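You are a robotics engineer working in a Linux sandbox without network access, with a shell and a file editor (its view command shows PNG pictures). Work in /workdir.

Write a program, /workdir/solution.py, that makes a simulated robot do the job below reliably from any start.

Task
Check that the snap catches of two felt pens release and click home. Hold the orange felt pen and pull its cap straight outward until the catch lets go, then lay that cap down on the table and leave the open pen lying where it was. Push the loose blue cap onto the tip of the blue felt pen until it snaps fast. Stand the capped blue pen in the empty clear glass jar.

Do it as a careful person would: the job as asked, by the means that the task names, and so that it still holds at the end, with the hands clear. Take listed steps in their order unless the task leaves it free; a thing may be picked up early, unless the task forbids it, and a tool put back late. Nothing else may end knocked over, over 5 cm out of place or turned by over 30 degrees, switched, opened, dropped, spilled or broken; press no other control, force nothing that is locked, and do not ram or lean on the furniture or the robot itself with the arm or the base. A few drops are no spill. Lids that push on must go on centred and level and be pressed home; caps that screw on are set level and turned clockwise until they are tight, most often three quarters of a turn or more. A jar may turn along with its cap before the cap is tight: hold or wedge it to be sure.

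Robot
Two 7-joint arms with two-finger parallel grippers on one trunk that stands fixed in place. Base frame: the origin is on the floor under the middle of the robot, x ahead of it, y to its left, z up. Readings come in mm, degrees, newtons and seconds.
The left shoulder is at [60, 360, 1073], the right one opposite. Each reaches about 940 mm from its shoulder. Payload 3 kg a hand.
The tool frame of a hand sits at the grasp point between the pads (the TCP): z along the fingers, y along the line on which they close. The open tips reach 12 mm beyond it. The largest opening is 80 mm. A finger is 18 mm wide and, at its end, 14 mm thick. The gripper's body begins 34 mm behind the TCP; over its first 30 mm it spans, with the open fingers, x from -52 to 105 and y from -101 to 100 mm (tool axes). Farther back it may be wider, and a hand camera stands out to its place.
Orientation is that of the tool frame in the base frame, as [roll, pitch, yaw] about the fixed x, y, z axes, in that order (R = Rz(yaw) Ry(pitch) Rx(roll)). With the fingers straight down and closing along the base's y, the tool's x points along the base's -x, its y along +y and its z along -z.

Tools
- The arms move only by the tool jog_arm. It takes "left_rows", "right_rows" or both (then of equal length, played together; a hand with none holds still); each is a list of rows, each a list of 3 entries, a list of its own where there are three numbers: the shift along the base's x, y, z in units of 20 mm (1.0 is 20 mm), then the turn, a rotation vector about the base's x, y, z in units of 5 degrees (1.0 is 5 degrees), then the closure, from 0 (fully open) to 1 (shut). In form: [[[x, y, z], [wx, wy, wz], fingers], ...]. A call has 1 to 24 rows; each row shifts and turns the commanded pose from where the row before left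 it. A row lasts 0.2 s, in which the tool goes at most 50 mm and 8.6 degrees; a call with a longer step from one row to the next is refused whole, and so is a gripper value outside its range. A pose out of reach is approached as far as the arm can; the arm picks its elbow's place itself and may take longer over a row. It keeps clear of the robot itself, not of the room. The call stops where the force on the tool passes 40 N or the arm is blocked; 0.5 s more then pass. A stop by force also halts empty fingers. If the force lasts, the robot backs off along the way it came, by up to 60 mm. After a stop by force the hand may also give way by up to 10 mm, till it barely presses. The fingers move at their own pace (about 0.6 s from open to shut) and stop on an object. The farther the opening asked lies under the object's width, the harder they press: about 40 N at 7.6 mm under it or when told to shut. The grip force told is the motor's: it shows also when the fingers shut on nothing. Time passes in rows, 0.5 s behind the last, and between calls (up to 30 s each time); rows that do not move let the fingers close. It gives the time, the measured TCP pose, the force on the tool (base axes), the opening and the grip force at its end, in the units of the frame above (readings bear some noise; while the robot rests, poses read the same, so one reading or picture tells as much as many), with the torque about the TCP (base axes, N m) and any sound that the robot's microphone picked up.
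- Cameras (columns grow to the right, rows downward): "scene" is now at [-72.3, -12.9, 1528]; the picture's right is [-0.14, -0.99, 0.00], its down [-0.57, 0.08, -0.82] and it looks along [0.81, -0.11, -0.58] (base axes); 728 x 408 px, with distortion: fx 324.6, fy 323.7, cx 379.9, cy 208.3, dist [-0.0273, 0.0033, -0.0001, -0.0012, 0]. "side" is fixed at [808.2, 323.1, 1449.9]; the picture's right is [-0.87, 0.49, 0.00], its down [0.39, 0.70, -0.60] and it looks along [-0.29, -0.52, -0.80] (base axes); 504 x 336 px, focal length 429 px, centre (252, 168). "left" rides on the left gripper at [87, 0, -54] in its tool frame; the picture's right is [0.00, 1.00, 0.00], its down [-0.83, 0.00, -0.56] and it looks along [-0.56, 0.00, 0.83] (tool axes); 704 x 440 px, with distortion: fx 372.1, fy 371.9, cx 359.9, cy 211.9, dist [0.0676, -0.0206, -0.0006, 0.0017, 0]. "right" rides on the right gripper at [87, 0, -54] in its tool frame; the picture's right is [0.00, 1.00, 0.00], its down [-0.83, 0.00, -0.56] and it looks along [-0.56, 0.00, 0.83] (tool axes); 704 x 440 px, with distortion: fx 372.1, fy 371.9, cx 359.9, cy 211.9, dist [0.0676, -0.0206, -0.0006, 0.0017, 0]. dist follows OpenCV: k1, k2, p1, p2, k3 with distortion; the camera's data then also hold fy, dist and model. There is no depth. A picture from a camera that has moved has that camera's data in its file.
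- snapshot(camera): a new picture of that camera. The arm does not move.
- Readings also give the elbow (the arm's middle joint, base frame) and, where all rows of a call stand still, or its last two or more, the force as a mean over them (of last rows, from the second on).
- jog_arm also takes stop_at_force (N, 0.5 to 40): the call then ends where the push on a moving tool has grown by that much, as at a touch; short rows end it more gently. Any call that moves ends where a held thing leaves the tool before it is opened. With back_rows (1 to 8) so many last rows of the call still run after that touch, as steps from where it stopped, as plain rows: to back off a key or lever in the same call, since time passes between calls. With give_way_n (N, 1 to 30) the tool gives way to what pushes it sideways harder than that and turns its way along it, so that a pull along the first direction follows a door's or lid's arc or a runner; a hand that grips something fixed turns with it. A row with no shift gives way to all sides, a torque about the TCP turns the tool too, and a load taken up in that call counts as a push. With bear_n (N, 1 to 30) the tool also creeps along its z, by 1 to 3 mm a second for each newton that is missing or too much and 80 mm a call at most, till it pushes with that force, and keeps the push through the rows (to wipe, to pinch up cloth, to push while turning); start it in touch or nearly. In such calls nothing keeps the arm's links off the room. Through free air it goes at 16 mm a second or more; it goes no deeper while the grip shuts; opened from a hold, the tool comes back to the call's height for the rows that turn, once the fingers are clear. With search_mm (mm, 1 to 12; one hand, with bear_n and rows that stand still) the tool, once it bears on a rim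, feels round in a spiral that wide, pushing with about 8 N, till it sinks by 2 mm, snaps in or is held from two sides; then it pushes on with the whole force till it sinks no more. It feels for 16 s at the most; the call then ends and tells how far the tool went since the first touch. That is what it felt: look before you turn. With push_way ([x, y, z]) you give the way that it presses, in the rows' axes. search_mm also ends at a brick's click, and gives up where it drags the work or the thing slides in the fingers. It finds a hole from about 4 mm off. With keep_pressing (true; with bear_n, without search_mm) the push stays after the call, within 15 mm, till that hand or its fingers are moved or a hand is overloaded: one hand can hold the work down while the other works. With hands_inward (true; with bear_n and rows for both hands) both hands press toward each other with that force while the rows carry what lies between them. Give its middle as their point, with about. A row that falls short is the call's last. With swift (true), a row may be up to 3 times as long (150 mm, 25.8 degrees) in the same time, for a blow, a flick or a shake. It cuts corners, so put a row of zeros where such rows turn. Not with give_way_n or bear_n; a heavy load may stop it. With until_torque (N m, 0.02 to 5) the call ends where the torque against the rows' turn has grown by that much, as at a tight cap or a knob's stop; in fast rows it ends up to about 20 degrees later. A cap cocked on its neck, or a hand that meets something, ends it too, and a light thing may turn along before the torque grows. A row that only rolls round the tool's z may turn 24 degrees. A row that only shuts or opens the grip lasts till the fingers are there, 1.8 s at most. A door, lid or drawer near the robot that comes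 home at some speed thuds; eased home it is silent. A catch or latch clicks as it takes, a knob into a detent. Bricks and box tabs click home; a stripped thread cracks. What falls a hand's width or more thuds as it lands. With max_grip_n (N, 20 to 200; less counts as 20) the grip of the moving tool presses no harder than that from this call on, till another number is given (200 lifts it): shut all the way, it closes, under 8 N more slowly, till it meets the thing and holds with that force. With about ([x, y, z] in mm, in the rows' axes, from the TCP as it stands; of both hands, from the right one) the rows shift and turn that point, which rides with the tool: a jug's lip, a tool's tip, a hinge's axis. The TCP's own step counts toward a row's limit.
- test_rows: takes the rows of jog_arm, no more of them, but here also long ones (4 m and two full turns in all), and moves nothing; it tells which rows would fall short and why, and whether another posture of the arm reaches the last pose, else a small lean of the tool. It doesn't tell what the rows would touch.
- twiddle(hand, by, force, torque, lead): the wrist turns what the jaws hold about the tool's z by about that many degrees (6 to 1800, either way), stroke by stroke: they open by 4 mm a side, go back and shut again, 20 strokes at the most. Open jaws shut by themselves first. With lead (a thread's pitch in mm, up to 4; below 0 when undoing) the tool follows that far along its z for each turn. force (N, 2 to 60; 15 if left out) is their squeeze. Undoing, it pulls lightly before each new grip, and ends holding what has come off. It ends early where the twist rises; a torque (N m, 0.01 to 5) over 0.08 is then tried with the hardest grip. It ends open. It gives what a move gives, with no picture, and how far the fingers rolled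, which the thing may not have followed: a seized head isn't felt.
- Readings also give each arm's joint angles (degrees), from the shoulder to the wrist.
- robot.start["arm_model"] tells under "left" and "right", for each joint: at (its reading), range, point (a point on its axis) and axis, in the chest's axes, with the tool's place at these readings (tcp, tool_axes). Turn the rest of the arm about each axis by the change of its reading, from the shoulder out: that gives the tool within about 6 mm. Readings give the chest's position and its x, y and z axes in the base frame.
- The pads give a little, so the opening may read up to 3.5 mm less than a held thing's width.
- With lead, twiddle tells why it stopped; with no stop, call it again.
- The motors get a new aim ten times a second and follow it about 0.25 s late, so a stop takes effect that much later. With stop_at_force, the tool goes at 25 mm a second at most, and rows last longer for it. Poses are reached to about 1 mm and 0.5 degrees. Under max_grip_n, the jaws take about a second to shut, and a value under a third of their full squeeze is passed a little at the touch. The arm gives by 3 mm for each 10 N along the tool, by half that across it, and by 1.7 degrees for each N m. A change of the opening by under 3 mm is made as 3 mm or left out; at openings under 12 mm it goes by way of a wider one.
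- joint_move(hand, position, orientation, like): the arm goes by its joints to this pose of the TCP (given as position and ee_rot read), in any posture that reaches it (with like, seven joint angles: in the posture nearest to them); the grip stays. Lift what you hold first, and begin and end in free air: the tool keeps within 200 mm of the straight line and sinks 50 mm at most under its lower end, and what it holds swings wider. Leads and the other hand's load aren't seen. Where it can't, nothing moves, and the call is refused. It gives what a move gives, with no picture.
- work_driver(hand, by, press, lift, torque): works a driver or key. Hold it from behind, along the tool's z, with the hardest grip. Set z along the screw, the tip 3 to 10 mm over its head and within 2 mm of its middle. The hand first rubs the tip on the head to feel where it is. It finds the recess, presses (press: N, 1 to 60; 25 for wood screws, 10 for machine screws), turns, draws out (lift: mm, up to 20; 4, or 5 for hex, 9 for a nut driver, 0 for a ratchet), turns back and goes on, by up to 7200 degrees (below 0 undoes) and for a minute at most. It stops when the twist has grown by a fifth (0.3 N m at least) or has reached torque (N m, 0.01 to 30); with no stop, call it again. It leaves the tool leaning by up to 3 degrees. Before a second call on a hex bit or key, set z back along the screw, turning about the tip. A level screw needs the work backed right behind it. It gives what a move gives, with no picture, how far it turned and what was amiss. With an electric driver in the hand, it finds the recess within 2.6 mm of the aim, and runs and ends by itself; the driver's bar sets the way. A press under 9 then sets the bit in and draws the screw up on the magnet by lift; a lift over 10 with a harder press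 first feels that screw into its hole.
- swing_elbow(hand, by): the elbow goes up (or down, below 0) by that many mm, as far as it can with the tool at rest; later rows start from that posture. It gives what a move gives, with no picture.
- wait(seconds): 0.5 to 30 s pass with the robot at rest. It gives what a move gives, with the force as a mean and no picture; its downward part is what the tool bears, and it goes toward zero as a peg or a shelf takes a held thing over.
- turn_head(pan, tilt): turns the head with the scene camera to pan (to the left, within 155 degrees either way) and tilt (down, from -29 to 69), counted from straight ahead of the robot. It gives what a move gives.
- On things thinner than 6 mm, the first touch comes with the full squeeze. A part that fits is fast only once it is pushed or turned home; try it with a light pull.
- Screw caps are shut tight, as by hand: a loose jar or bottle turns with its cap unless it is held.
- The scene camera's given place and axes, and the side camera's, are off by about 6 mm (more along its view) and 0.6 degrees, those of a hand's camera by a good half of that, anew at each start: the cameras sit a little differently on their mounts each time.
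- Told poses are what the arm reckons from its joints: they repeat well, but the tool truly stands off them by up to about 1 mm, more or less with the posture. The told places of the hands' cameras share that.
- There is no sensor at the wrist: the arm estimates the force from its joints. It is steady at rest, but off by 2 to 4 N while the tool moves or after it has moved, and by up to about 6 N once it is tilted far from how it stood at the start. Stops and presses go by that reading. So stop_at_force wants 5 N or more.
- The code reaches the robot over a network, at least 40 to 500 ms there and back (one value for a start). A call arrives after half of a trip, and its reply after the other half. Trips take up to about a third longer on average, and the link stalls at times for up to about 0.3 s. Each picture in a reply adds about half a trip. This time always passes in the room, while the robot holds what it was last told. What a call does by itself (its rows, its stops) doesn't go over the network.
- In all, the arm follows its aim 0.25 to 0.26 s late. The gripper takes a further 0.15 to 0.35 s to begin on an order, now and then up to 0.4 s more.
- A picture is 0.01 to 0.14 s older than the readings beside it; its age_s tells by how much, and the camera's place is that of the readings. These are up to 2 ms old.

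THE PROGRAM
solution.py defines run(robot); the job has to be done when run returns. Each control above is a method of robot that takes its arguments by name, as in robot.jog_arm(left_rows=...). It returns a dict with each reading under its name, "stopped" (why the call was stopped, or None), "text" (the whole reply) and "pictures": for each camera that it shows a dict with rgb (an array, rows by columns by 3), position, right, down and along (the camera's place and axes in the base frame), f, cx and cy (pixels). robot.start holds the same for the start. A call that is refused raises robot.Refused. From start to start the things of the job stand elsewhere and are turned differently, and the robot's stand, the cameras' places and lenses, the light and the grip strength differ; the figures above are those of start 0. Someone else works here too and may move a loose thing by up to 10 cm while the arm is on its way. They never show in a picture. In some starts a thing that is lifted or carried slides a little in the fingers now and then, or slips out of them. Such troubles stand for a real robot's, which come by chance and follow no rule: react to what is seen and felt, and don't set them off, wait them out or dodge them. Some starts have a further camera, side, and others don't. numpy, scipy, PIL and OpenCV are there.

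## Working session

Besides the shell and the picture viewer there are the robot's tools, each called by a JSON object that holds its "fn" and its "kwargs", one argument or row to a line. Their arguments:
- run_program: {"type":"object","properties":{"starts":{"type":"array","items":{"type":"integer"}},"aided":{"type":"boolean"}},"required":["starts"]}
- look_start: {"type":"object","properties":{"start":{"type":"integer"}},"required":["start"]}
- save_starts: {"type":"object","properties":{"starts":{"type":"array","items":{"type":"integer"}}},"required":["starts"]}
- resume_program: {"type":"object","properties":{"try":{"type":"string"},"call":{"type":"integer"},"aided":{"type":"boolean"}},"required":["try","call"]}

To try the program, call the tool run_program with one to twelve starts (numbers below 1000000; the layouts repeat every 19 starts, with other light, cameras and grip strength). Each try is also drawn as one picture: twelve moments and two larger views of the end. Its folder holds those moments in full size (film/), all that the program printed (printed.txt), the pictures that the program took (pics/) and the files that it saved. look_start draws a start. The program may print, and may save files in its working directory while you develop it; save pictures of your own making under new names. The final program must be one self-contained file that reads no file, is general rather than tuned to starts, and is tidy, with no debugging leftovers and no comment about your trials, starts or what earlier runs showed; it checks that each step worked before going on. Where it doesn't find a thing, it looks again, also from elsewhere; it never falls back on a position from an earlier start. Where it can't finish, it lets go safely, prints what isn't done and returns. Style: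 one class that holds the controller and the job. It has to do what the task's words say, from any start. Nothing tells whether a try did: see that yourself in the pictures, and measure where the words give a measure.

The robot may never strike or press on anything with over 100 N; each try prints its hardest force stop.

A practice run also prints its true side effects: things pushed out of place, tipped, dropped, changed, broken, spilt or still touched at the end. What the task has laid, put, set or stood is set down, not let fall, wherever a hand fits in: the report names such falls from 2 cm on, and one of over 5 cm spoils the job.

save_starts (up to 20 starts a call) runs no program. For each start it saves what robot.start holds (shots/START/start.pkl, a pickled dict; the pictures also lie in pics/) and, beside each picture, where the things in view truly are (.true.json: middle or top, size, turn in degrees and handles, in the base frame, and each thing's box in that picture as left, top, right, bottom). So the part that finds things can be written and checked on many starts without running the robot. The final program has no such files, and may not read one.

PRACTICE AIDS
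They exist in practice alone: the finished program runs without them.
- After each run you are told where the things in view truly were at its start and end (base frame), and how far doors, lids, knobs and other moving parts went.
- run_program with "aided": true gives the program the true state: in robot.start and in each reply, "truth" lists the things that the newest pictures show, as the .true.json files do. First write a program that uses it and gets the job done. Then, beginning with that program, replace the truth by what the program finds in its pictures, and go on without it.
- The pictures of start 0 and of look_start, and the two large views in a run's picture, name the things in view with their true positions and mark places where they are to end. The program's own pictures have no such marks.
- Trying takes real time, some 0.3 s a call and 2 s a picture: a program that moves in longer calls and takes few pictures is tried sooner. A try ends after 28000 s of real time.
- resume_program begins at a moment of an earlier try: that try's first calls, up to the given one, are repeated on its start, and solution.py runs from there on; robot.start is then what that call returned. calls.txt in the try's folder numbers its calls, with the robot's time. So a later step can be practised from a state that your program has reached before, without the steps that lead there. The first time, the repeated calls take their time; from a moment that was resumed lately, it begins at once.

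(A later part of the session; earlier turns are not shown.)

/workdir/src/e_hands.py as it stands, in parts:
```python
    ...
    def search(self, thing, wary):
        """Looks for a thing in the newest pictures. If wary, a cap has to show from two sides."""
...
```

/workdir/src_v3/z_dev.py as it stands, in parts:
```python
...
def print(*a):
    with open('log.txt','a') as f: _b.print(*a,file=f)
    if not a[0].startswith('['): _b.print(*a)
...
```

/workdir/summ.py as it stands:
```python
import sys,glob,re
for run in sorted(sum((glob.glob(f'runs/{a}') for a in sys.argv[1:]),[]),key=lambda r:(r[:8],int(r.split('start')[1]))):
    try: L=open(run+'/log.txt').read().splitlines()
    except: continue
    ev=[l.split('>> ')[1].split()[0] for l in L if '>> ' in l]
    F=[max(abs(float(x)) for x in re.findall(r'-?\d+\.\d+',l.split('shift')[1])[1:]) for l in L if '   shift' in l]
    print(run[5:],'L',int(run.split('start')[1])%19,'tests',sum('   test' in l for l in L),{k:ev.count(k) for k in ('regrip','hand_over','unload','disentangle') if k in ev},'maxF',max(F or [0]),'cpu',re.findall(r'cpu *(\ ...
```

```bash
cd /workdir; python3 summ.py '018*'; grep -n "stopped st" runs/018_start40/log.txt | cut -c1-250; echo; grep -v "   test" runs/018_start27/log.txt | sed -n '45,125p' | cut -c1-200
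```

```text
018_start27 L 8 tests 0 {} maxF 12.5 cpu 21
018_start28 L 9 tests 0 {} maxF 11.9 cpu 24
018_start29 L 10 tests 0 {'regrip': 1} maxF 15.8 cpu 24
018_start30 L 11 tests 0 {} maxF 15.6 cpu 21
018_start31 L 12 tests 0 {} maxF 13.0 cpu 17
018_start33 L 14 tests 0 {} maxF 12.6 cpu 17
018_start34 L 15 tests 0 {'regrip': 1} maxF 11.3 cpu 19
018_start36 L 17 tests 0 {} maxF 18.0 cpu 18
018_start37 L 18 tests 0 {} maxF 15.7 cpu 15
018_start40 L 2 tests 0 {} maxF 13.1 cpu 44
018_start54 L 16 tests 0 {} maxF 11.9 cpu 16
018_start59 L 2 tests 0 {} maxF 12.9 cpu 46
37:[  98.4 #59 cpu   35]    stopped stopped in row 6 (right hand): the force on the tool changed by as much as was asked; the commanded pose now lies on the row's line, as far along as the tool got heard None
45:[ 116.2 #71 cpu   36]    stopped stopped in row 8 (left hand): the force on the tool passed its limit at 40 N (the readings are from after the stop); the commanded pose is now the measured one heard None
100:[ 204.7 #144 cpu   42]    stopped stopped in row 13 (left hand): the force on the tool changed by as much as was asked; the commanded pose now lies on the row's line, as far along as the tool got heard None

[  85.6 #66 cpu   10]    travel left to a free place cost 0.0 (min 0.0) [568. 140. 970.] z [ 0. -0. -1.] x [-1.  0. -0.] d 477 bend 88 q7 23 q [ -2   9  26 124  -5  48  27]
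[  87.5 #69 cpu   10]    travel right to a free place cost 0.0 (min 0.0) [ 551. -143.  974.] z [-0.  0. -1.] x [-1. -0.  0.] d 462 bend 89 q7 24 q [ 41   5 -17 128   2  47  22]
[  87.5 #70 cpu   11]    detect jar 0.99 at [693.6  14.2 765.3] ax [-0.  0.  1.]
[  87.5 #70 cpu   11]    detect blue pen 0.99 at [ 665.6 -150.2  724.9] ax [-1. -0.  0.]
[  87.5 #70 cpu   12]    detect blue cap 1.0 at [650.  -80.2 737.4] ax [0. 0. 1.]
[  87.5 #70 cpu   12] >> push_cap_on
[  87.5 #70 cpu   12] >> pick right blue pen
[  91.9 #72 cpu   12]    travel right to the blue pen cost 2.2 (min 2.2) [ 692. -152.  829.] z [-0.  0. -1.] x [-1.  0.  0.] d 578 bend 73 q7 18 q [ 30  39 -13 100  13  42  11]
[  91.9 #73 cpu   12]    there True blue pen at [ 666.5 -151.6  726.5] ax [-1. -0. -0.] table 718.4
[  93.5 #75 cpu   12]    travel right to the blue pen cost 1.8 (min 1.8) [ 690. -150.  778.] z [-0. -0. -1.] x [-1.  0.  0.] d 583 bend 68 q7 19 q [ 29  45 -12  99  14  38  10]
[  93.5 #76 cpu   12]    there True blue pen at [ 666.9 -151.1  726.9] ax [-1. -0. -0.] table 719.5
[  99.4 #80 cpu   12]    seized right 12.5 31.9 off [ 0.3  0.  -0.3 -0.   0.   0.3]
[ 100.8 #82 cpu   13]    inspect right blue pen sup 0.78 change [-1.   0.3  1.1  0.  -0.4  0.2] at [ 667.2 -151.2  771.5] ax [-1.   -0.   -0.01]
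[ 100.8 #82 cpu   13] >> pick left blue cap
[ 103.6 #84 cpu   13]    travel right to a free place cost 0.0 (min 0.0) [ 647. -371.  809.] z [ 0. -0. -1.] x [-1. -0. -0.] d 502 bend 70 q7 -1 q [ 14  32 -15 118  14  32 -11]
[ 105.8 #86 cpu   13]    travel left to the blue cap cost 3.9 (min 3.9) [651. -82. 852.] z [ 0.    0.01 -1.  ] x [-0.97 -0.26 -0.  ] d 650 bend 75 q7 52 q [ 24  50  18  77 -18  55  61]
[ 105.8 #87 cpu   13]    there True blue cap at [649.7 -80.2 739. ] ax [-0. -0.  1.] table 719.9
[ 107.5 #89 cpu   13]    travel left to the blue cap cost 3.6 (min 3.6) [650. -79. 795.] z [ 0. -0. -1.] x [-0.97 -0.26  0.  ] d 651 bend 70 q7 52 q [ 23  56  19  77 -20  51  62]
[ 107.5 #90 cpu   13]    there True blue cap at [650.4 -80.6 738.6] ax [-0. -0.  1.] table 719.9
[ 113.4 #94 cpu   13]    seized left 15.8 32.2 off [-0.  -0.4 -0.2 -0.1 -0.  -0. ]
[ 114.8 #96 cpu   14]    inspect left blue cap sup 0.79 change [-1.1  0.2 -0.7 -0.2  0.  -0. ] at [650.9 -80.9 783.7] ax [ 0. -0.  1.]
[ 114.8 #96 cpu   14] >> meet right
[ 119.1 #98 cpu   14]    travel left to a free place cost 0.0 (min 0.0) [647. 206. 810.] z [ 0.    0.01 -1.  ] x [-1. -0. -0.] d 521 bend 70 q7 15 q [ -4  34  19 114 -20  35  28]
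[ 119.1 #100 cpu   14]    stopped stopped in row 12 (right hand): the held thing left the tool; the commanded pose is now the measured one heard None
Setback: the blue pen slipped out of the right hand.
[ 122.1 #100 cpu   14] >> recover
[ 122.1 #100 cpu   14]    let go right [ 662.  -154.7  818.6] [0.7, -2.0, -0.8] 
[ 124.6 #102 cpu   14] >> survey
[ 126.0 #104 cpu   14]    travel left to a free place cost 0.0 (min 0.0) [646. 290. 810.] z [ 0.  0. -1.] x [-1. -0. -0.] d 504 bend 70 q7 7 q [-12  32  18 118 -18  32  19]
[ 128.8 #106 cpu   14]    travel right to a free place cost 0.0 (min 0.0) [ 543. -142.  975.] z [ 0.  0. -1.] x [-1.  0. -0.] d 455 bend 89 q7 24 q [ 26   4  -1 129   0  47  24]
[ 128.8 #107 cpu   14]    detect jar 1.0 at [693.1   7.5 765.9] ax [-0. -0.  1.]
[ 128.8 #107 cpu   15]    detect blue pen 0.97 at [751.4 -85.2 726.9] ax [-0.61  0.79 -0.  ]
[ 128.8 #107 cpu   15] >> push_cap_on
[ 128.8 #107 cpu   15] >> pick right blue pen
[ 133.9 #109 cpu   15]    travel right to the blue pen cost 3.9 (min 3.9) [758. -90. 834.] z [ 0. -0. -1.] x [ 0.61 -0.79  0.  ] d 660 bend 73 q7 -106 q [ 11  54  15  73 -15  55 -99]
[ 133.9 #110 cpu   15]    there True blue pen at [751.7 -83.  726.7] ax [-0.6  0.8 -0. ] table 719.9
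[ 135.5 #112 cpu   15]    travel right to the blue pen cost 3.1 (min 3.1) [758. -89. 779.] z [-0. -0. -1.] x [ 0.6 -0.8  0. ] d 667 bend 69 q7 -106 q [ 11  60  14  71 -16  52 -99]
[ 135.5 #113 cpu   15]    there True blue pen at [750.7 -83.2 726.9] ax [-0.61  0.8  -0.  ] table 719.7
[ 141.6 #117 cpu   15]    seized right 12.5 31.6 off [-0.1  0.6 -0.5 -0.1  0.2 -0.1]
[ 143.0 #119 cpu   15]    inspect right blue pen sup 0.92 change [-0.2  0.  -4.4 -0.  -4.3 -0.2] at [749.4 -82.8 774.1] ax [-0.61  0.79  0.08]
[ 143.0 #119 cpu   15] >> meet right
[ 148.3 #121 cpu   16]    travel right to meet the other cost 2.0 (min 2.0) [642. -69. 823.] z [ 0.13  0.6  -0.79] x [ 0.  -0.8 -0.6] d 507 bend 51 q7 -92 q [ -17   45   43  116   28   12 -102]
[ 152.4 #123 cpu   16]    travel left to the blue pen cost 1.2 (min 1.2) [641.  34. 905.] z [ 0.01 -0.74 -0.67] x [ 0.46  0.6  -0.65] d 519 bend 64 q7 -120 q [-40  66  69 114 -27  24 -90]
[ 152.4 #124 cpu   16]    inspect right blue pen sup 0.86 change [-0.1  0.1 -1.6  0.  -1.4 -0.1] at [641.6 -60.3 825.9] ax [-0.02  0.73  0.68]
[ 152.4 #125 cpu   16]    inspect left blue cap sup 0.95 change [-0.1  0.   0.3 -0.2 -0.3  0. ] at [640.6  26.4 898.3] ax [-0.02  0.75  0.66]
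[ 152.4 #125 cpu   16]    sight left [-1.7  0.6 -2.  -1.3 -0.8  0.8] at [640.6 -60.3 824.5] ax [-0.04  0.75  0.66]
[ 154.7 #127 cpu   17]    inspect left blue cap sup 1.00 change [-0.3 -0.   0.1 -0.  -0.   0. ] at [635.7   8.6 887. ] ax [-0.04  0.75  0.66]
[ 154.7 #127 cpu   17]    sight left [-2.5  0.3 -0.9 -1.4 -0.8  0.8] at [640.5 -60.  824.8] ax [-0.04  0.75  0.66]
[ 156.0 #129 cpu   17]    stopped stopped in row 6 (left hand): the force on the tool changed by as much as was asked; the commanded pose now lies on the row's line, as far along as the tool got heard
Setback: the blue cap did not snap on.
[ 161.8 #130 cpu   17] >> recover
[ 161.8 #130 cpu   17] >> survey
[ 161.8 #130 cpu   17] >> push_cap_on
[ 161.8 #130 cpu   17] >> meet right
[ 166.5 #132 cpu   17]    travel left to a free place cost 0.0 (min 0.0) [645. 226. 810.] z [ 0. -0. -1.] x [-1.  0. -0.] d 514 bend 70 q7 13 q [ -4  33  16 115 -16  33  24]
[ 167.7 #134 cpu   17]    travel right to meet the other cost 1.9 (min 1.9) [652. -65. 832.] z [ 0.21  0.65 -0.73] x [-0.21 -0.7  -0.68] d 504 bend 46 q7 -82 q [-20  48  48 116  35   6 -98]
[ 172.5 #136 cpu   17]    travel left to the blue pen cost 0.8 (min 0.8) [677.  24. 926.] z [-0.18 -0.63 -0.76] x [ 0.54  0.58 -0.61] d 598 bend 79 q7 -119 q [-29  62  66  94 -18  48 -99]
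[ 172.5 #137 cpu   17]    inspect right blue pen sup 0.72 change [ 1.7  0.   0.2 -0.   1.5  0.1] at [653.1 -58.2 834.5] ax [0.19 0.65 0.73]
[ 172.5 #138 cpu   17]    inspect left blue cap sup 1.00 change [ 0.3  0.  -0.  -0.1  0.3 -0. ] at [674.3  17.2 919. ] ax [0.17 0.63 0.75]
[ 172.5 #138 cpu   18]    sight left [-1.1  1.1 -2.4 -1.4 -0.4  0.7] at [652.4 -57.7 832.6] ax [0.18 0.67 0.72]
[ 174.6 #140 cpu   18]    inspect left blue cap sup 1.00 change [-0.5 -0.   0.2 -0.  -0.1  0. ] at [669.6   3.9 900. ] ax [0.19 0.67 0.72]
[ 174.6 #140 cpu   18]    sight left [-1.9  0.6 -2.1 -1.7 -0.2  0.6] at [652.4 -57.5 832.8] ax [0.18 0.67 0.71]
[ 180.2 #143 cpu   18]    shift 4.0 [0.0, 0.5, -1.8] [-2.3, -2.7, -0.5]
[ 181.4 #144 cpu   18]    shift 4.0 [-0.4, 2.8, 1.8] [-1.6, -6.3, -4.4]
[ 182.7 #145 cpu   18]    shift 4.0 [-0.1, 5.1, 4.5] [-2.0, -9.4, -7.2]
[ 183.9 #146 cpu   18]    shift 4.0 [-0.5, 7.5, 8.1] [-1.9, -12.0, -10.1]
[ 183.9 #147 cpu   18]    stopped None heard snap
[ 185.2 #147 cpu   18]    shift 4.0 [-0.8, 8.6, 9.6] [-1.3, -12.1, -12.5]
[ 186.6 #148 cpu   18]    shift 9.4 [1.5, 2.3, 1.8] [-0.9, -6.9, -5.1]
[ 187.7 #149 cpu   18]    shift 3.9 [0.7, 0.3, -1.3] [-1.4, -5.4, -2.5]
[ 188.5 #150 cpu   18]    shift 2.0 [1.0, -1.0, -2.2] [-1.5, -3.4, -1.3]
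[ 188.5 #150 cpu   18]    let go right [651.  -65.  831.5] [-1.5, -3.4, -1.3] 
[ 191.4 #152 cpu   18] >> stand_in_jar
[ 191.4 #153 cpu   18]    inspect left blue pen sup 0.76 change [ 0.1 -0.   0.2  0.1  1.5 -0. ] at [652.1 -56.3 830.4] ax [0.17 0.66 0.73]
[ 195.1 #155 cpu   18]    travel right to a free place cost 0.0 (min 0.0) [ 646. -282.  899.] z [-0.    0.01 -1.  ] x [-1. -0.  0.] d 504 bend 80 q7 7 q [  8  20  -1 118   1  42   7]
[ 198.3 #157 cpu   18]    travel left to set the blue pen down cost 0.1 (min 0.1) [692.   9. 960.] z [ 0.   -0.02 -1.  ] x [-0.17  0.98 -0.02] d 639 bend 83 q7 -51 q [  0  44  39  80 -28  65 -37]
[ 198.3 #158 cpu   18]    inspect left blue pen sup 0.94 change [ 0.1  0.1 -0.1  0.2 -0.  -0. ] at [691.6   6.4 898.7] ax [-0.  0.  1.]
[ 198.3 #158 cpu   19]    there True jar at [697.5  12.9 765. ] ax [-0.  0.  1.] table 719.9
[ 200.2 #160 cpu   19]    inspect left blue pen sup 0.94 change [ 0.2 -0.  -0.3 -0.  -0.1  0. ] at [697.6  13.7 885. ] ax [ 0. -0.  1.]
[ 200.2 #160 cpu   19]    there True jar at [697.6  14.1 766.6] ax [-0.  0.  1.] table 719.9
[ 202.8 #162 cpu   19]    inspect left blue pen sup 0.93 change [-0.  0. -0.  0.  0. -0.] at [697.8  13.3 852.1] ax [-0.  0.  1.]
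```

```bash
cd /workdir; sed -n '1,48p' runs/018_start40/log.txt | cut -c1-220;  sed -n '68,75p' runs/018_start40/calls.txt
```

```text
[   0.0 #0 cpu    0] >> find_table
[   0.0 #4 cpu   20]    detect orange pen 0.17 at [761.6  -1.5 827.7] ax [ 0.8  0.6 -0. ]
[   0.0 #4 cpu   25]    detect blue pen 0.37 at [768.9 343.2 848.2] ax [-0.78 -0.62  0.  ]
[  27.0 #6 cpu   25]    travel left to a free place cost 0.3 (min 0.3) [ 429.  170. 1040.] z [-0.42 -0.   -0.91] x [-0.91  0.    0.42] d 454 bend 123 q7 25 q [ 14  -7   9 129  10  81  18]
[  29.3 #10 cpu   25]    travel right to a free place cost 0.3 (min 0.3) [ 430. -170. 1041.] z [-0.42 -0.   -0.91] x [-0.91 -0.    0.42] d 454 bend 123 q7 25 q [ 13  -7  10 129  10  81  18]
[  29.3 #12 cpu   30]    detect orange pen 1.0 at [315.6 145.  729.4] ax [-1.   -0.05  0.  ]
[  29.3 #12 cpu   30] >> survey
[  36.1 #14 cpu   30]    travel left to a free place cost 5.0 (min 5.0) [270. 124. 968.] z [-0.    0.01 -1.  ] x [-1.   -0.01  0.  ] d 251 bend 100 q7 49 q [ 27 -36  25 167  19  48  35]
[  38.2 #17 cpu   30]    travel right to a free place cost 5.2 (min 5.2) [ 252. -120.  994.] z [ 0.01 -0.01 -1.  ] x [-1.    0.   -0.01] d 254 bend 107 q7 52 q [ 28 -43  26 166  21  55  36]
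[  38.2 #18 cpu   30]    detect jar 1.0 at [461.6  63.1 766.2] ax [-0.  0.  1.]
[  38.2 #18 cpu   31]    detect orange pen 1.0 at [315.2 145.1 726.9] ax [-1.   -0.05  0.  ]
[  38.2 #18 cpu   32]    detect blue pen 1.0 at [ 312.3 -150.5  729.3] ax [-1. -0.  0.]
[  38.2 #18 cpu   32]    detect blue cap 1.0 at [297.4 -80.7 740.9] ax [0. 0. 1.]
[  38.2 #18 cpu   32] >> pull_cap_off
[  38.2 #18 cpu   32] >> pick left orange pen
[  43.6 #21 cpu   32]    travel left to the orange pen cost 2.8 (min 2.8) [348. 147. 834.] z [-0.17 -0.01 -0.98] x [-0.98 -0.04  0.17] d 301 bend 80 q7 34 q [ 15   2  20 158  12  28  27]
[  43.6 #22 cpu   32]    there True orange pen at [316.8 145.6 726. ] ax [-1.   -0.05  0.  ] table 722.4
[  45.1 #24 cpu   32]    travel left to the orange pen cost 2.4 (min 2.4) [341. 147. 777.] z [-0.18 -0.01 -0.98] x [-0.98 -0.05  0.18] d 305 bend 70 q7 34 q [ 17  14  18 158   6  17  31]
[  45.1 #25 cpu   32]    there True orange pen at [317.  145.9 726.2] ax [-1.   -0.05  0.  ] table 718.3
[  51.1 #29 cpu   32]    seized left 12.6 39.6 off [ 0.5 -0.2 -0.6 -0.1 -0.1 -0.3]
[  52.6 #31 cpu   33]    inspect left orange pen sup 0.87 change [ 1.1  0.1 -1.9 -0.   0.8  0.1] at [316.5 145.8 772.5] ax [-1.   -0.04  0.01]
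[  52.6 #31 cpu   33] >> meet left
[  56.2 #33 cpu   33]    travel right to a free place cost 6.2 (min 6.2) [ 415. -343.  898.] z [-0. -0. -1.] x [-1.  0.  0.] d 270 bend 83 q7 3 q [  0 -14   4 164   2  30   2]
[  62.6 #36 cpu   33]    travel left to meet the other cost 4.7 (min 4.7) [308. -54. 861.] z [-0.01 -0.59 -0.81] x [ 0.98  0.15 -0.12] d 315 bend 38 q7 -138 q [ -3  26  46 153 -34 -18 -98]
[  66.9 #39 cpu   34]    travel right to the orange pen cost 3.3 (min 3.3) [ 394. -103.  872.] z [-0.35  0.78 -0.52] x [-0.92 -0.19  0.34] d 341 bend 86 q7 -4 q [ 16  12   2 145  71  64 -40]
[  66.9 #40 cpu   34]    inspect left orange pen sup 0.87 change [-0.   0.   0.2 -0.  -0.2  0. ] at [321.9 -57.1 851.6] ax [ 0.97  0.04 -0.25]
[  66.9 #41 cpu   34]    sight right [ 0.6 -0.4 -0.4 -0.  -0.3 -0.2] at [322.5 -57.4 851. ] ax [ 0.97  0.04 -0.24]
[  69.1 #43 cpu   34]    sight right [-0.2  0.4 -0.7 -0.1 -0.3 -0.3] at [322.3 -56.8 850.7] ax [ 0.97  0.04 -0.24]
[  75.2 #47 cpu   34]    seized right 15.0 40.0 off [ 0.3 -0.1 -0.1 -0.2  0.2  0.1]
[  75.2 #48 cpu   34]    stopped None heard pop
[  79.3 #48 cpu   34]    shift 40.0 [1.5, -2.9, -0.8] [0.1, 0.6, 1.8]
[  80.5 #49 cpu   34] >> put_down right
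[  87.6 #52 cpu   35]    travel left to a free place cost 6.0 (min 6.0) [414. 336. 809.] z [-0.01 -0.   -1.  ] x [-1.   -0.    0.01] d 274 bend 65 q7 4 q [-30   7  30 163 -18  12  16]
[  95.1 #55 cpu   35]    travel right to set the orange cap down cost 2.8 (min 2.8) [316.  46. 780.] z [ 0.15  0.08 -0.99] x [0.86 0.49 0.17] d 376 bend 53 q7 -147 q [  82   25  -18  144   22    4 -165]
[  95.1 #56 cpu   35]    inspect right orange cap sup 0.94 change [-0.9 -0.  -0.  -0.   1.1  0.1] at [315.2  46.  772. ] ax [-0.87 -0.49 -0.02]
[  96.5 #57 cpu   35] >> lower right
[  98.4 #59 cpu   35]    stopped stopped in row 6 (right hand): the force on the tool changed by as much as was asked; the commanded pose now lies on the row's line, as far along as the tool got heard None
[ 100.3 #59 cpu   35]    let go right [317.6  45.7 736.9] [-0.3, 1.0, 1.4] [334.4  55.5 728.2]
[ 103.2 #62 cpu   35]    there True orange cap at [317.8  44.5 727.4] ax [-0.87 -0.5   0.  ] table 718.6
[ 103.2 #62 cpu   35] >> put_down left
[ 111.0 #65 cpu   35]    travel right to a free place cost 3.4 (min 3.4) [ 358. -142.  898.] z [ 0.  0. -1.] x [-1. -0. -0.] d 282 bend 82 q7 36 q [ 149   32 -105  158   50   42    1]
[ 113.1 #67 cpu   35]    travel left to set the orange pen down cost 1.9 (min 1.9) [334. 146. 778.] z [-0.16 -0.01 -0.99] x [-0.99 -0.05  0.16] d 297 bend 69 q7 35 q [ -4  16  34 159 -16  16  48]
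[ 113.1 #68 cpu   36]    inspect left orange pen sup 0.85 change [-2.  -0.2  0.8  0.   0.3 -0. ] at [318.  145.8 769.8] ax [-1.   -0.05  0.  ]
[ 114.3 #69 cpu   36] >> lower left
[ 116.2 #71 cpu   36]    stopped stopped in row 8 (left hand): the force on the tool passed its limit at 40 N (the readings are from after the stop); the commanded pose is now the measured one heard None
[ 118.4 #71 cpu   36]    let go left [332.5 146.8 733.7] [1.3, 1.7, 0.8] [285.3 144.2 725.6]
[ 121.0 #74 cpu   36]    there True orange pen at [315.4 147.4 726.1] ax [-1.   -0.05  0.  ] table 718.6
[ 121.0 #74 cpu   36] >> survey
68 113.2 s snapshot
69 114.3 s jog_arm
70 116.2 s jog_arm
71 118.4 s jog_arm
72 119.6 s jog_arm
73 121.0 s jog_arm
74 121.2 s snapshot
75 121.5 s test_rows
```

```bash
cd /workdir; grep -h "let go" -B3 runs/01[0-8]*/log.txt | grep -A3 ">> lower" | grep "let go" | awk '{print $0}' | sed 's/.*let go//' | head -0; python3 - <<'E'
import re,glob,numpy as np
for f in sorted(glob.glob('/workdir/runs/018*/log.txt')):
    L=open(f).read().splitlines()
    for i,l in enumerate(L):
        if '>> lower' in l:
            tr=[x for x in L[:i] if 'travel' in x and 'down' in x][-1]
            lg=[x for x in L[i:] if 'let go' in x][0]
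            st=[x for x in L[i:i+3] if 'stopped' in x]
            print(f[14:-8],tr.split('set the ')[1].split(' down')[0],re.search(r'z \[(.*?)\]',tr).group(1),'|',re.search(r'row \d+',st[0]).group(0) if st else None,lg.split('let go')[1])
E
```

```text
018_start27 orange cap  0.35 -0.   -0.94 | row 7  right [627.9  86.  737.6] [1.1, 0.3, 0.6] [646.8  86.1 728.7]
018_start27 orange pen  0.36  0.02 -0.93 | row 6  left [651.2 144.8 735.6] [-1.5, -3.3, -0.1] [636.7 144.2 730. ]
018_start27 blue pen  0.   -0.02 -1.   | row 14  left [697.1  15.4 849. ] [-0.6, -3.5, -1.6] [697.6  13.5 819.4]
018_start28 orange cap  0.   -0.01 -1.   | row 9  right [666.8  25.3 734.6] [-0.7, 1.0, 1.2] [649.5  35.4 727.7]
018_start28 orange pen -0.  0. -1. | row 10  left [680.2 146.4 732.4] [-0.4, -0.5, 0.2] [635.  143.7 726.7]
018_start28 orange pen -0.  0. -1. | row 9  left [647.4 268.9 768.8] [-0.3, 1.5, -0.1] [646.1 269.4 720.8]
018_start28 blue pen  0.17 -0.06 -0.98 | row 13  left [784.4  45.1 848.9] [0.1, 0.3, -0.5] [784.6  44.9 820.1]
018_start29 orange cap -0.16 -0.09 -0.98 | row 7  left [674.1 259.4 734.5] [-0.7, -1.2, 2.2] [652.9 247.2 727.8]
018_start29 orange pen  0.18 -0.   -0.98 | row 10  right [618.4   3.2 735.4] [-1.2, -0.9, 3.1] [666.2   2.8 725.7]
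018_start29 orange pen -0.36 -0.02 -0.93 | row 9  left [729.7 200.2 735. ] [2.3, 0.7, 2.2] [645.7 195.6 725.9]
018_start29 blue pen -0.02 -0.02 -1.   | row 14  left [683.6 112.  848. ] [-1.5, 0.0, 0.8] [683.9 112.2 819.1]
018_start30 orange cap  0.18 -0.   -0.98 | row 9  right [727.5  86.9 736.9] [0.4, 1.5, -1.5] [746.9  86.6 728.2]
018_start30 orange pen -0.17 -0.01 -0.99 | row 9  left [682.7 147.  733.7] [-0.3, 0.6, 1.0] [635.4 144.3 726. ]
018_start30 blue pen -0.15 -0.07 -0.99 | row 15  left [636.1  10.2 849.3] [0.3, 0.0, 2.6] [638.1  11.2 818.6]
018_start31 orange cap  0.  0. -1. | row 8  right [666.5  13.2 734.4] [-1.0, -1.0, 2.6] [666.5  36.  727.8]
018_start31 orange pen  0.01  0.   -1.   | row 10  left [680.1  97.3 732.3] [0.5, 0.4, 0.3] [634.8  94.9 726.2]
018_start31 blue pen  0.34 -0.38 -0.86 | row 13  left [758.4 -82.3 849.6] [0.0, 0.6, 0.9] [758.2 -82.1 820.1]
018_start33 orange cap  0. -0. -1. | row 10  right [697.1 -13.  734. ] [0.2, -1.0, -1.4] [688.3   2.5 727.1]
018_start33 orange pen  0.01  0.   -1.   | row 11  left [732.2 146.5 733.2] [0.1, 0.6, 0.8] [685.7 144.3 726.3]
018_start33 blue pen  0.47 -0.27 -0.84 | row 14  left [832.9 -14.8 846.9] [0.1, -0.8, 1.6] [840.3 -18.8 818.8]
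018_start34 orange cap -0. -0. -1. | row 9  right [704.4  40.3 734.8] [-0.7, 0.7, -0.6] [679.8  26.2 728.4]
018_start34 orange pen  0.01  0.01 -1.   | row 11  left [729.8  96.7 732.7] [0.1, 1.0, 1.3] [693.2  94.7 726. ]
018_start34 blue pen  0.02  0.   -1.   | row 12  right [639.4 140.2 734.3] [-0.1, 1.3, -1.8] [691.1 140.3 726.9]
018_start34 blue pen -0.33  0.39 -0.86 | row 13  right [675.9 -61.6 851.1] [-1.4, 1.1, 1.4] [675.8 -61.4 821.1]
018_start36 orange cap  0.01 -0.   -1.   | row 7  right [667.9   7.7 733.9] [0.3, -0.5, -0.3] [684.3  17.3 727.8]
018_start36 orange pen  0.01  0.   -1.   | row 7  left [680.4 148.5 733.6] [1.0, -1.0, 0.7] [634.4 145.5 726.9]
018_start36 blue pen  0.32 -0.38 -0.87 | row 11  left [ 789.9 -117.7  849.6] [0.9, -1.1, 3.2] [ 790.  -117.8  821. ]
018_start37 orange cap -0.    0.17 -0.98 | row 9  right [668.1  28.5 736.6] [0.2, -0.3, 0.2] [668.1  56.  728.6]
018_start37 orange pen  0.19  0.01 -0.98 | row 11  left [674.9 195.7 734.4] [-0.4, 0.3, 1.9] [635.9 193.5 726.6]
018_start37 blue pen  0.   -0.03 -1.   | row 12  left [742.3 118.  848.5] [-0.1, 0.5, 2.6] [743.2 114.4 817.9]
018_start40 orange cap  0.15  0.08 -0.99 | row 6  right [317.6  45.7 736.9] [-0.3, 1.0, 1.4] [334.4  55.5 728.2]
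018_start40 orange pen -0.16 -0.01 -0.99 | row 8  left [332.5 146.8 733.7] [1.3, 1.7, 0.8] [285.3 144.2 725.6]
018_start40 blue pen -0.32 -0.18 -0.93 | row 13  left [473.5  66.2 849.3] [-0.3, 1.2, -1.0] [471.4  64.9 819.1]
018_start54 orange cap  0.01 -0.   -1.   | row 8  right [656.1  85.7 734.8] [0.8, 0.6, 4.4] [640.1  95.  727.8]
018_start54 orange pen -0. -0. -1. | row 12  left [730.5 146.  733.8] [-1.8, -0.2, 0.5] [685.5 143.5 725.9]
018_start54 blue pen -0.17 -0.47 -0.87 | row 12  left [689.8  -3.9 849.7] [0.3, 1.4, 0.4] [690.3  -2.8 821. ]
018_start59 orange cap  0.15  0.09 -0.98 | row 7  right [314.1  44.1 736.6] [0.2, 0.4, 2.3] [333.8  55.4 727.9]
018_start59 orange pen -0.18 -0.01 -0.98 | row 11  left [332.1 147.8 734.6] [0.5, -0.1, 0.1] [285.3 145.5 725.3]
018_start59 blue pen -0.26 -0.22 -0.94 | row 11  left [469.4  65.6 850.4] [0.5, -1.4, -1.0] [469.9  66.2 820.3]
```

```bash
cd /workdir; python3 - <<'E'
import re,glob,numpy as np
for f in sorted(glob.glob('/workdir/runs/0*/log.txt')):
    L=open(f).read().splitlines()
    for i,l in enumerate(L):
        if l.startswith('Setback') and ('slip' in l or 'slid' in l or 'shifted' in l):
            ph=[x for x in L[:i] if '>> ' in x][-1]; sz=[x for x in L[:i] if 'seized' in x][-1]
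            lg=[x for x in L[i:i+4] if 'let go' in x]
            t=float(re.match(r'\[ *([\d.]+)',L[i+1]).group(1))-float(re.match(r'\[ *([\d.]+)',sz).group(1))
            print(f[14:-8],l[13:50].ljust(38),ph.split('>> ')[1].ljust(22),f'{t:.0f}s after seize', re.search(r'row \d+',L[i-1]).group(0) if 'row' in L[i-1] else '', lg[0].split('let go')[1][:32] if lg else '')
E
grep -h "^Setback" runs/01[018]*/log.txt | sort | uniq -c | sort -rn | cut -c1-120
```

```text
010_start1 orange pen slipped out of the left ha  meet left              6s after seize row 4  left [668.7 134.5 843.7] [-1.5,
010_start12 blue cap slipped out of the left hand  meet right             4s after seize row 8  left [649.6 130.9 803. ] [1.6, 
010_start18 blue cap slipped out of the left hand  pick left blue cap     1s after seize row 4  left [652.4 -29.8 793.8] [-0.6,
010_start18 blue cap slipped out of the left hand  pick left blue cap     2s after seize row 4  left [651.8 -30.2 791.6] [0.9, 
011_start20 blue cap slipped out of the left hand  pick left blue cap     2s after seize row 4  left [700.1 -81.2 792.5] [0.3, 
011_start23 blue cap slipped out of the left hand  meet right             6s after seize row 10  left [696.5 243.7 810.5] [-1.9,
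018_start27 blue pen slipped out of the right han  meet right             9s after seize row 12  right [ 662.  -154.7  818.6] [0
018_start28 blue cap slipped out of the left hand  meet right             7s after seize row 14  left [653.9 270.1 809.4] [1.3, 
018_start28 blue cap slid in the left hand.        lower left             10s after seize   left [640.2 269.5 828. ] [1.2, 
     12 Setback: the left hand found no way to a free place.
      6 Setback: the blue cap slipped out of the left hand.
      4 Setback: the left hand found no way to set the orange pen down.
      3 Setback: the jar is not where it was.
      2 Setback: the orange cap is not where it was.
      2 Setback: the left hand found no way to the blue cap.
      1 Setback: the orange pen slipped out of the left hand.
      1 Setback: the left arm stopped: stopped in row 1 (left hand): the force on the tool passed its limit at 40 N (the
      1 Setback: the blue pen slipped out of the right hand.
      1 Setback: the blue cap slid in the left hand.
      1 Setback: the blue cap lies the other way round.
      1 Setback: the blue cap did not snap on.
```

```bash
cd /workdir; python3 - <<'E'
import re,glob,numpy as np
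for f in sorted(glob.glob('/workdir/runs/0*/log.txt')+glob.glob('/workdir/runs/00*/printed.txt')):
    L=open(f).read().splitlines()
    for i,l in enumerate(L):
        if l.startswith('Setback') and ('slipped' in l):
            name=l.split('the ')[1].split(' slipped')[0]
            lg=[x for x in L[i:i+4] if 'let go' in x]
            nx=[x for x in L[i:] if 'there True '+name in x]
            print(f[14:-8],name.ljust(11), lg[0].split('let go')[1][:30] if lg else '', '->', nx[0].split(name)[1][:60] if nx else None)
E
```

```text
009_start11/pri blue cap     left [648.2 -80.5 793.3] [2.1 ->  at [648.2 -81.  737.5] ax [0. 0. 1.] err [-1.8 -2.  -1.5] (
010_start1 orange pen   left [668.7 134.5 843.7] [-1. ->  at [716.9 148.2 725.6] ax [-1.  -0.1  0. ] err [ 0.9  1.2 -
010_start12 blue cap     left [649.6 130.9 803. ] [1.6 ->  at [582.1  25.9 728.7] ax [ 0.95 -0.32  0.  ] err [ 1.1 -1.
010_start18 blue cap     left [652.4 -29.8 793.8] [-0. ->  at [651.1 -30.4 738.5] ax [-0. -0.  1.] err [ 2.1 -0.4 -0.5
010_start18 blue cap     left [651.8 -30.2 791.6] [0.9 ->  at [651.7 -31.5 738. ] ax [-0.  0.  1.] err [ 1.7 -0.5 -1. 
011_start20 blue cap     left [700.1 -81.2 792.5] [0.3 ->  at [697.5 -83.1 740. ] ax [-0.  0.  1.] err [-0.5 -1.1  1. 
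011_start23 blue cap     left [696.5 243.7 810.5] [-1. ->  at [712.5 215.7 727.9] ax [ 0.99  0.13 -0.  ] err [-0.5  0.
018_start27 blue pen     right [ 662.  -154.7  818.6]  ->  at [751.7 -83.  726.7] ax [-0.6  0.8 -0. ] table 719.9
018_start28 blue cap     left [653.9 270.1 809.4] [1.3 ->  at [644.8 269.2 739.2] ax [-0. -0.  1.] table 720.1
```

```bash
cd /workdir; grep -h "set the blue pen down" runs/01[018]*/log.txt | cut -c25-200 | sort -t' ' -k12 -n | awk '{print}' | tail -40; grep -h "in jar" runs/01[018]*/log.txt | cut -c25-90
```

```text
  travel left to set the blue pen down cost 0.0 (min 0.0) [683. 111. 960.] z [-0.02 -0.01 -1.  ] x [ 0.86  0.5  -0.02] d 593 bend 86 q7 -129 q [ -26   46   61   94  -42   67 -1
  travel left to set the blue pen down cost 0.0 (min 0.0) [738. 115. 960.] z [ 0.   -0.03 -1.  ] x [-0.18  0.98 -0.03] d 637 bend 83 q7 -61 q [ -9  43  39  81 -27  64 -46]
  travel left to set the blue pen down cost 0.0 (min 0.0) [738. 115. 962.] z [-0.   -0.02 -1.  ] x [ 0.17  0.98 -0.02] d 639 bend 84 q7 -80 q [ -4  41  32  81 -22  64 -69]
 travel right to set the blue pen down cost 13.7 (min 13.7) [640. 141. 780.] z [ 0.02  0.   -1.  ] x [ 1.   -0.01  0.02] d 680 bend 68 q7 -138 q [  24   66   28   64  -32   56 
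 travel right to set the blue pen down cost 4.2 (min 4.2) [677. -67. 781.] z [ 0.01 -0.01 -1.  ] x [ 0.87 -0.49  0.01] d 599 bend 68 q7 -125 q [   8   49   20   93  -23   41 -1
 travel right to set the blue pen down cost 8.6 (min 8.6) [755.  -0. 782.] z [ 0.02  0.   -1.  ] x [1.   0.   0.02] d 696 bend 68 q7 -152 q [  12   70   29   55  -32   60 -141]
  travel left to set the blue pen down cost 0.1 (min 0.1) [636.  11. 961.] z [-0.15 -0.07 -0.99] x [-0.93 -0.33  0.16] d 614 bend 91 q7 48 q [21 32 10 90  3 65 49]
  travel left to set the blue pen down cost 0.1 (min 0.1) [692.   9. 960.] z [ 0.   -0.02 -1.  ] x [-0.17  0.98 -0.02] d 639 bend 83 q7 -51 q [  0  44  39  80 -28  65 -37]
  travel left to set the blue pen down cost 0.1 (min 0.1) [693.  15. 960.] z [-0.06 -0.18 -0.98] x [ 0.33  0.92 -0.19] d 634 bend 83 q7 -86 q [-15  54  59  82 -36  66 -64]
  travel left to set the blue pen down cost 0.2 (min 0.2) [464.  63. 959.] z [-0.26 -0.22 -0.94] x [ 0.72  0.6  -0.35] d 445 bend 95 q7 -112 q [ 105   20  -77  128   43   64 -1
  travel left to set the blue pen down cost 0.2 (min 0.2) [469.  64. 959.] z [-0.32 -0.18 -0.93] x [ 0.81  0.46 -0.36] d 464 bend 99 q7 -122 q [  50    7  -20  126   24   61 -1
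  travel left to set the blue pen down cost 0.2 (min 0.2) [688.   0. 960.] z [-0.13 -0.34 -0.93] x [ 0.32  0.88 -0.36] d 633 bend 82 q7 -89 q [-10  48  49  84 -15  59 -76]
  travel left to set the blue pen down cost 0.2 (min 0.2) [705.  45. 959.] z [-0.13 -0.33 -0.93] x [ 0.32  0.88 -0.36] d 632 bend 84 q7 -93 q [-24  62  69  82 -38  67 -68]
  travel left to set the blue pen down cost 0.2 (min 0.2) [705.  45. 961.] z [-0.12 -0.34 -0.93] x [ 0.32  0.87 -0.36] d 630 bend 83 q7 -93 q [-26  66  74  82 -44  69 -66]
  travel left to set the blue pen down cost 0.2 (min 0.2) [705.  46. 958.] z [-0.13 -0.33 -0.93] x [ 0.32  0.88 -0.36] d 633 bend 84 q7 -93 q [-12  46  46  84 -12  60 -81]
  travel left to set the blue pen down cost 0.2 (min 0.2) [738. 217. 960.] z [-0.17 -0.3  -0.94] x [ 0.47  0.81 -0.34] d 637 bend 92 q7 -115 q [-37  61  68  81 -36  76 -92]
  travel left to set the blue pen down cost 0.2 (min 0.2) [739. 217. 967.] z [-0.12 -0.34 -0.93] x [ 0.32  0.88 -0.36] d 626 bend 89 q7 -106 q [-33  48  54  86 -18  66 -91]
  travel left to set the blue pen down cost 0.2 (min 0.2) [784.  48. 963.] z [ 0.27 -0.23 -0.93] x [-0.72  0.6  -0.36] d 638 bend 61 q7 -21 q [ -7  48  40  81 -31  42  -3]
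  travel left to set the blue pen down cost 0.3 (min 0.3) [813.  60. 960.] z [ 0.35 -0.12 -0.93] x [-0.87  0.32 -0.37] d 653 bend 58 q7 2 q [19 44  4 76 -6 38  5]
  travel right to set the blue pen down cost 0.3 (min 0.3) [ 848. -202.  958.] z [ 0.35  0.06 -0.93] x [-0.92 -0.16 -0.36] d 649 bend 59 q7 2 q [13 43 -3 78  1 38  1]
  travel left to set the blue pen down cost 0.4 (min 0.4) [687.  -7. 958.] z [-0.17 -0.47 -0.87] x [ 0.3   0.81 -0.5 ] d 630 bend 81 q7 -93 q [-18  56  59  84 -18  57 -76]
  travel left to set the blue pen down cost 0.5 (min 0.5) [684.  -3. 964.] z [-0.17 -0.48 -0.86] x [ 0.3   0.81 -0.51] d 626 bend 82 q7 -93 q [-12  48  49  86  -4  56 -84]
  travel right to set the blue pen down cost 0.5 (min 0.5) [672. -58. 959.] z [-0.33  0.39 -0.86] x [ 0.55 -0.66 -0.51] d 632 bend 95 q7 -114 q [  -1   40   27   84   13   71 -
  travel right to set the blue pen down cost 0.5 (min 0.5) [674. -59. 958.] z [-0.33  0.39 -0.86] x [ 0.55 -0.66 -0.51] d 636 bend 95 q7 -113 q [  -4   41   31   83   10   71 -
  travel left to set the blue pen down cost 0.6 (min 0.6) [770. -64. 958.] z [ 0.32 -0.38 -0.87] x [-0.56  0.66 -0.5 ] d 652 bend 51 q7 -27 q [ 15  48  20  77  -6  30 -21]
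  travel left to set the blue pen down cost 0.6 (min 0.6) [787.  45. 959.] z [ 0.17 -0.06 -0.98] x [-0.92  0.34 -0.18] d 673 bend 72 q7 4 q [ 12  48  17  68 -16  56  11]
  travel left to set the blue pen down cost 0.8 (min 0.8) [812.  18. 962.] z [ 0.32 -0.18 -0.93] x [-0.8   0.47 -0.37] d 670 bend 58 q7 -7 q [ 15  48  13  69 -11  42  -1]
  travel left to set the blue pen down cost 0.9 (min 0.9) [ 739. -107.  959.] z [ 0.25 -0.43 -0.87] x [-0.43  0.75 -0.5 ] d 653 bend 52 q7 -36 q [ 15  49  26  76  -7  32 -27]
  travel left to set the blue pen down cost 0.9 (min 0.9) [761. -85. 958.] z [ 0.34 -0.38 -0.86] x [-0.55  0.66 -0.51] d 654 bend 49 q7 -25 q [ 19  47  17  76  -4  28 -20]
  travel left to set the blue pen down cost 1.4 (min 1.4) [616. -19. 783.] z [ 0.34  0.   -0.94] x [0.94 0.01 0.34] d 544 bend 50 q7 -134 q [  51   44  -17  109   -6   14 -133]
  travel left to set the blue pen down cost 2.0 (min 2.0) [764. -88. 958.] z [ 0.19 -0.24 -0.95] x [-0.61  0.73 -0.31] d 691 bend 64 q7 -21 q [ 51  59 -36  57  43  58 -35]
  travel left to set the blue pen down cost 2.4 (min 2.4) [846. -27. 960.] z [ 0.44 -0.25 -0.86] x [-0.75  0.43 -0.5 ] d 697 bend 48 q7 -5 q [ 18  59  14  56 -13  37   1]
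  travel left to set the blue pen down cost 3.0 (min 3.0) [ 791. -119.  960.] z [ 0.33 -0.39 -0.86] x [-0.55  0.66 -0.51] d 697 bend 49 q7 -25 q [ 16  62  30  55 -21  39 -13]
  travel left to set the blue pen down cost 3.0 (min 3.0) [826. -86. 962.] z [ 0.42 -0.49 -0.76] x [-0.49  0.59 -0.65] d 691 bend 40 q7 -34 q [ 20  59  16  59   6  26 -31]
  travel left to set the blue pen down cost 3.2 (min 3.2) [ 791. -122.  958.] z [ 0.32 -0.38 -0.87] x [-0.55  0.67 -0.5 ] d 700 bend 50 q7 -24 q [ 31  59   3  54  10  40 -25]
  travel left to set the blue pen down cost 4.0 (min 4.0) [754. -75. 960.] z [ 0.32 -0.88 -0.34] x [-0.12  0.32 -0.94] d 613 bend 40 q7 -96 q [-17  72  68  89  22   5 -93]
  travel left to set the blue pen down cost 4.2 (min 4.2) [756. -77. 957.] z [ 0.32 -0.89 -0.33] x [-0.12  0.31 -0.94] d 616 bend 40 q7 -98 q [   3   51   36   81   82   24 -12
  travel left to set the blue pen down cost 6.2 (min 3.6) [748. -74. 961.] z [ 0.6  -0.72 -0.36] x [-0.23  0.28 -0.93] d 596 bend 17 q7 -94 q [ -21   86   74   79 -127    8   4
  travel left to set the blue pen down cost 7.2 (min 7.2) [837. -18. 956.] z [ 0.47 -0.27 -0.84] x [-0.73  0.42 -0.54] d 677 bend 44 q7 -6 q [25 53  1 66  3 28 -7]
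  travel left to set the blue pen down cost 8.2 (min 8.2) [821. -78. 956.] z [ 0.44 -0.51 -0.74] x [-0.48  0.57 -0.67] d 679 bend 37 q7 -37 q [  7  61  34  65 -20  22 -18]
  in jar True at [752.4 224.2 790. ] ax [-0.21 -0.07  0.97] err [7
  in jar True at [686.  110.3 789.3] ax [-0.   -0.01  1.  ] err [2
  in jar False at [673.6 -21.3 729.4] ax [-1.  0.  0.] err [-0.4 -
  in jar True at [763.4 -85.3 788.6] ax [-0.03  0.01  1.  ] err [ 
  in jar True at [699.2  43.6 789.2] ax [0.17 0.06 0.98] err [-6.8
  in jar False at [848.9 -23.8 790.4] ax [-0.  0.  1.] err [-2.1  
  in jar True at [850.8 -24.1 789.1] ax [-0.02  0.    1.  ] err [-
  in jar True at [679.1 -62.8 787.2] ax [0.   0.01 1.  ] err [ 2.1
  in jar True at [ 791.9 -118.2  786.4] ax [0.01 0.   1.  ] err [ 
  in jar True at [742.  111.2 787.2] ax [0.24 0.11 0.96] err [-2. 
  in jar True at [824.1 -83.7 779.5] ax [-0.19  0.38  0.91] err [-
  in jar True at [696.7  14.  792.2] ax [-0.03 -0.02  1.  ] err [-
  in jar False at [783.8  48.2 786. ] ax [-0. -0.  1.] err [-2.2  
  in jar True at [785.9  40.8 791. ] ax [0.   0.06 1.  ] err [-0.1
  in jar True at [708.6  47.5 789.6] ax [-0.03 -0.05  1.  ] err [1
  in jar True at [688.9   0.  790.2] ax [-0.02 -0.01  1.  ] err [-
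  in jar True at [ 739.2 -104.7  789.6] ax [-0.    0.01  1.  ] err
  in jar True at [744.5 219.4 791.4] ax [0. 0. 1.] err [-0.5 -1.6 
  in jar False at [ 841.3 -199.1  790.3] ax [-0. -0.  1.] err [ 1.
  in jar True at [ 842.2 -199.   791. ] ax [-0.07 -0.02  1.  ] err
  in jar True at [826.3 -86.1 790.7] ax [-0.07  0.04  1.  ] err [ 
  in jar False at [820.   61.7 790.3] ax [-0.  0.  1.] err [ 1.  -
  in jar True at [822.3  60.  792.2] ax [-0.12  0.05  0.99] err [ 
  in jar True at [815.   18.7 792.8] ax [-0.12 -0.04  0.99] err [ 
  in jar True at [774.8 -62.3 789.2] ax [-0.09  0.04  0.99] err [ 
  in jar True at [716.5  47.4 788.9] ax [-0.22 -0.12  0.97] err [9
  in jar True at [690.3  -3.3 787.8] ax [0.02 0.   1.  ] err [ 0.3
  in jar True at [698.8  13.9 788. ] ax [-0.04 -0.01  1.  ]
  in jar True at [785.   44.4 789.4] ax [-0.01 -0.01  1.  ]
  in jar True at [685.  111.7 789.3] ax [0.01 0.01 1.  ]
  in jar True at [638.6  10.6 789.3] ax [-0.03  0.01  1.  ]
  in jar True at [758.8 -82.6 790. ] ax [ 0.   -0.01  1.  ]
  in jar True at [844.7 -23.6 785.8] ax [-0.54  0.21  0.82]
  in jar True at [675.5 -61.7 789.6] ax [-0.02  0.01  1.  ]
  in jar True at [ 790.7 -119.5  789.5] ax [ 0.03 -0.01  1.  ]
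  in jar True at [744.2 114.5 788.4] ax [ 0.02 -0.    1.  ]
  in jar True at [470.4  64.  789.4] ax [-0.01 -0.01  1.  ]
  in jar True at [689.8  -4.1 790.2] ax [-0.03  0.    1.  ]
  in jar True at [470.7  65.8 791. ] ax [-0.03 -0.01  1.  ]
```

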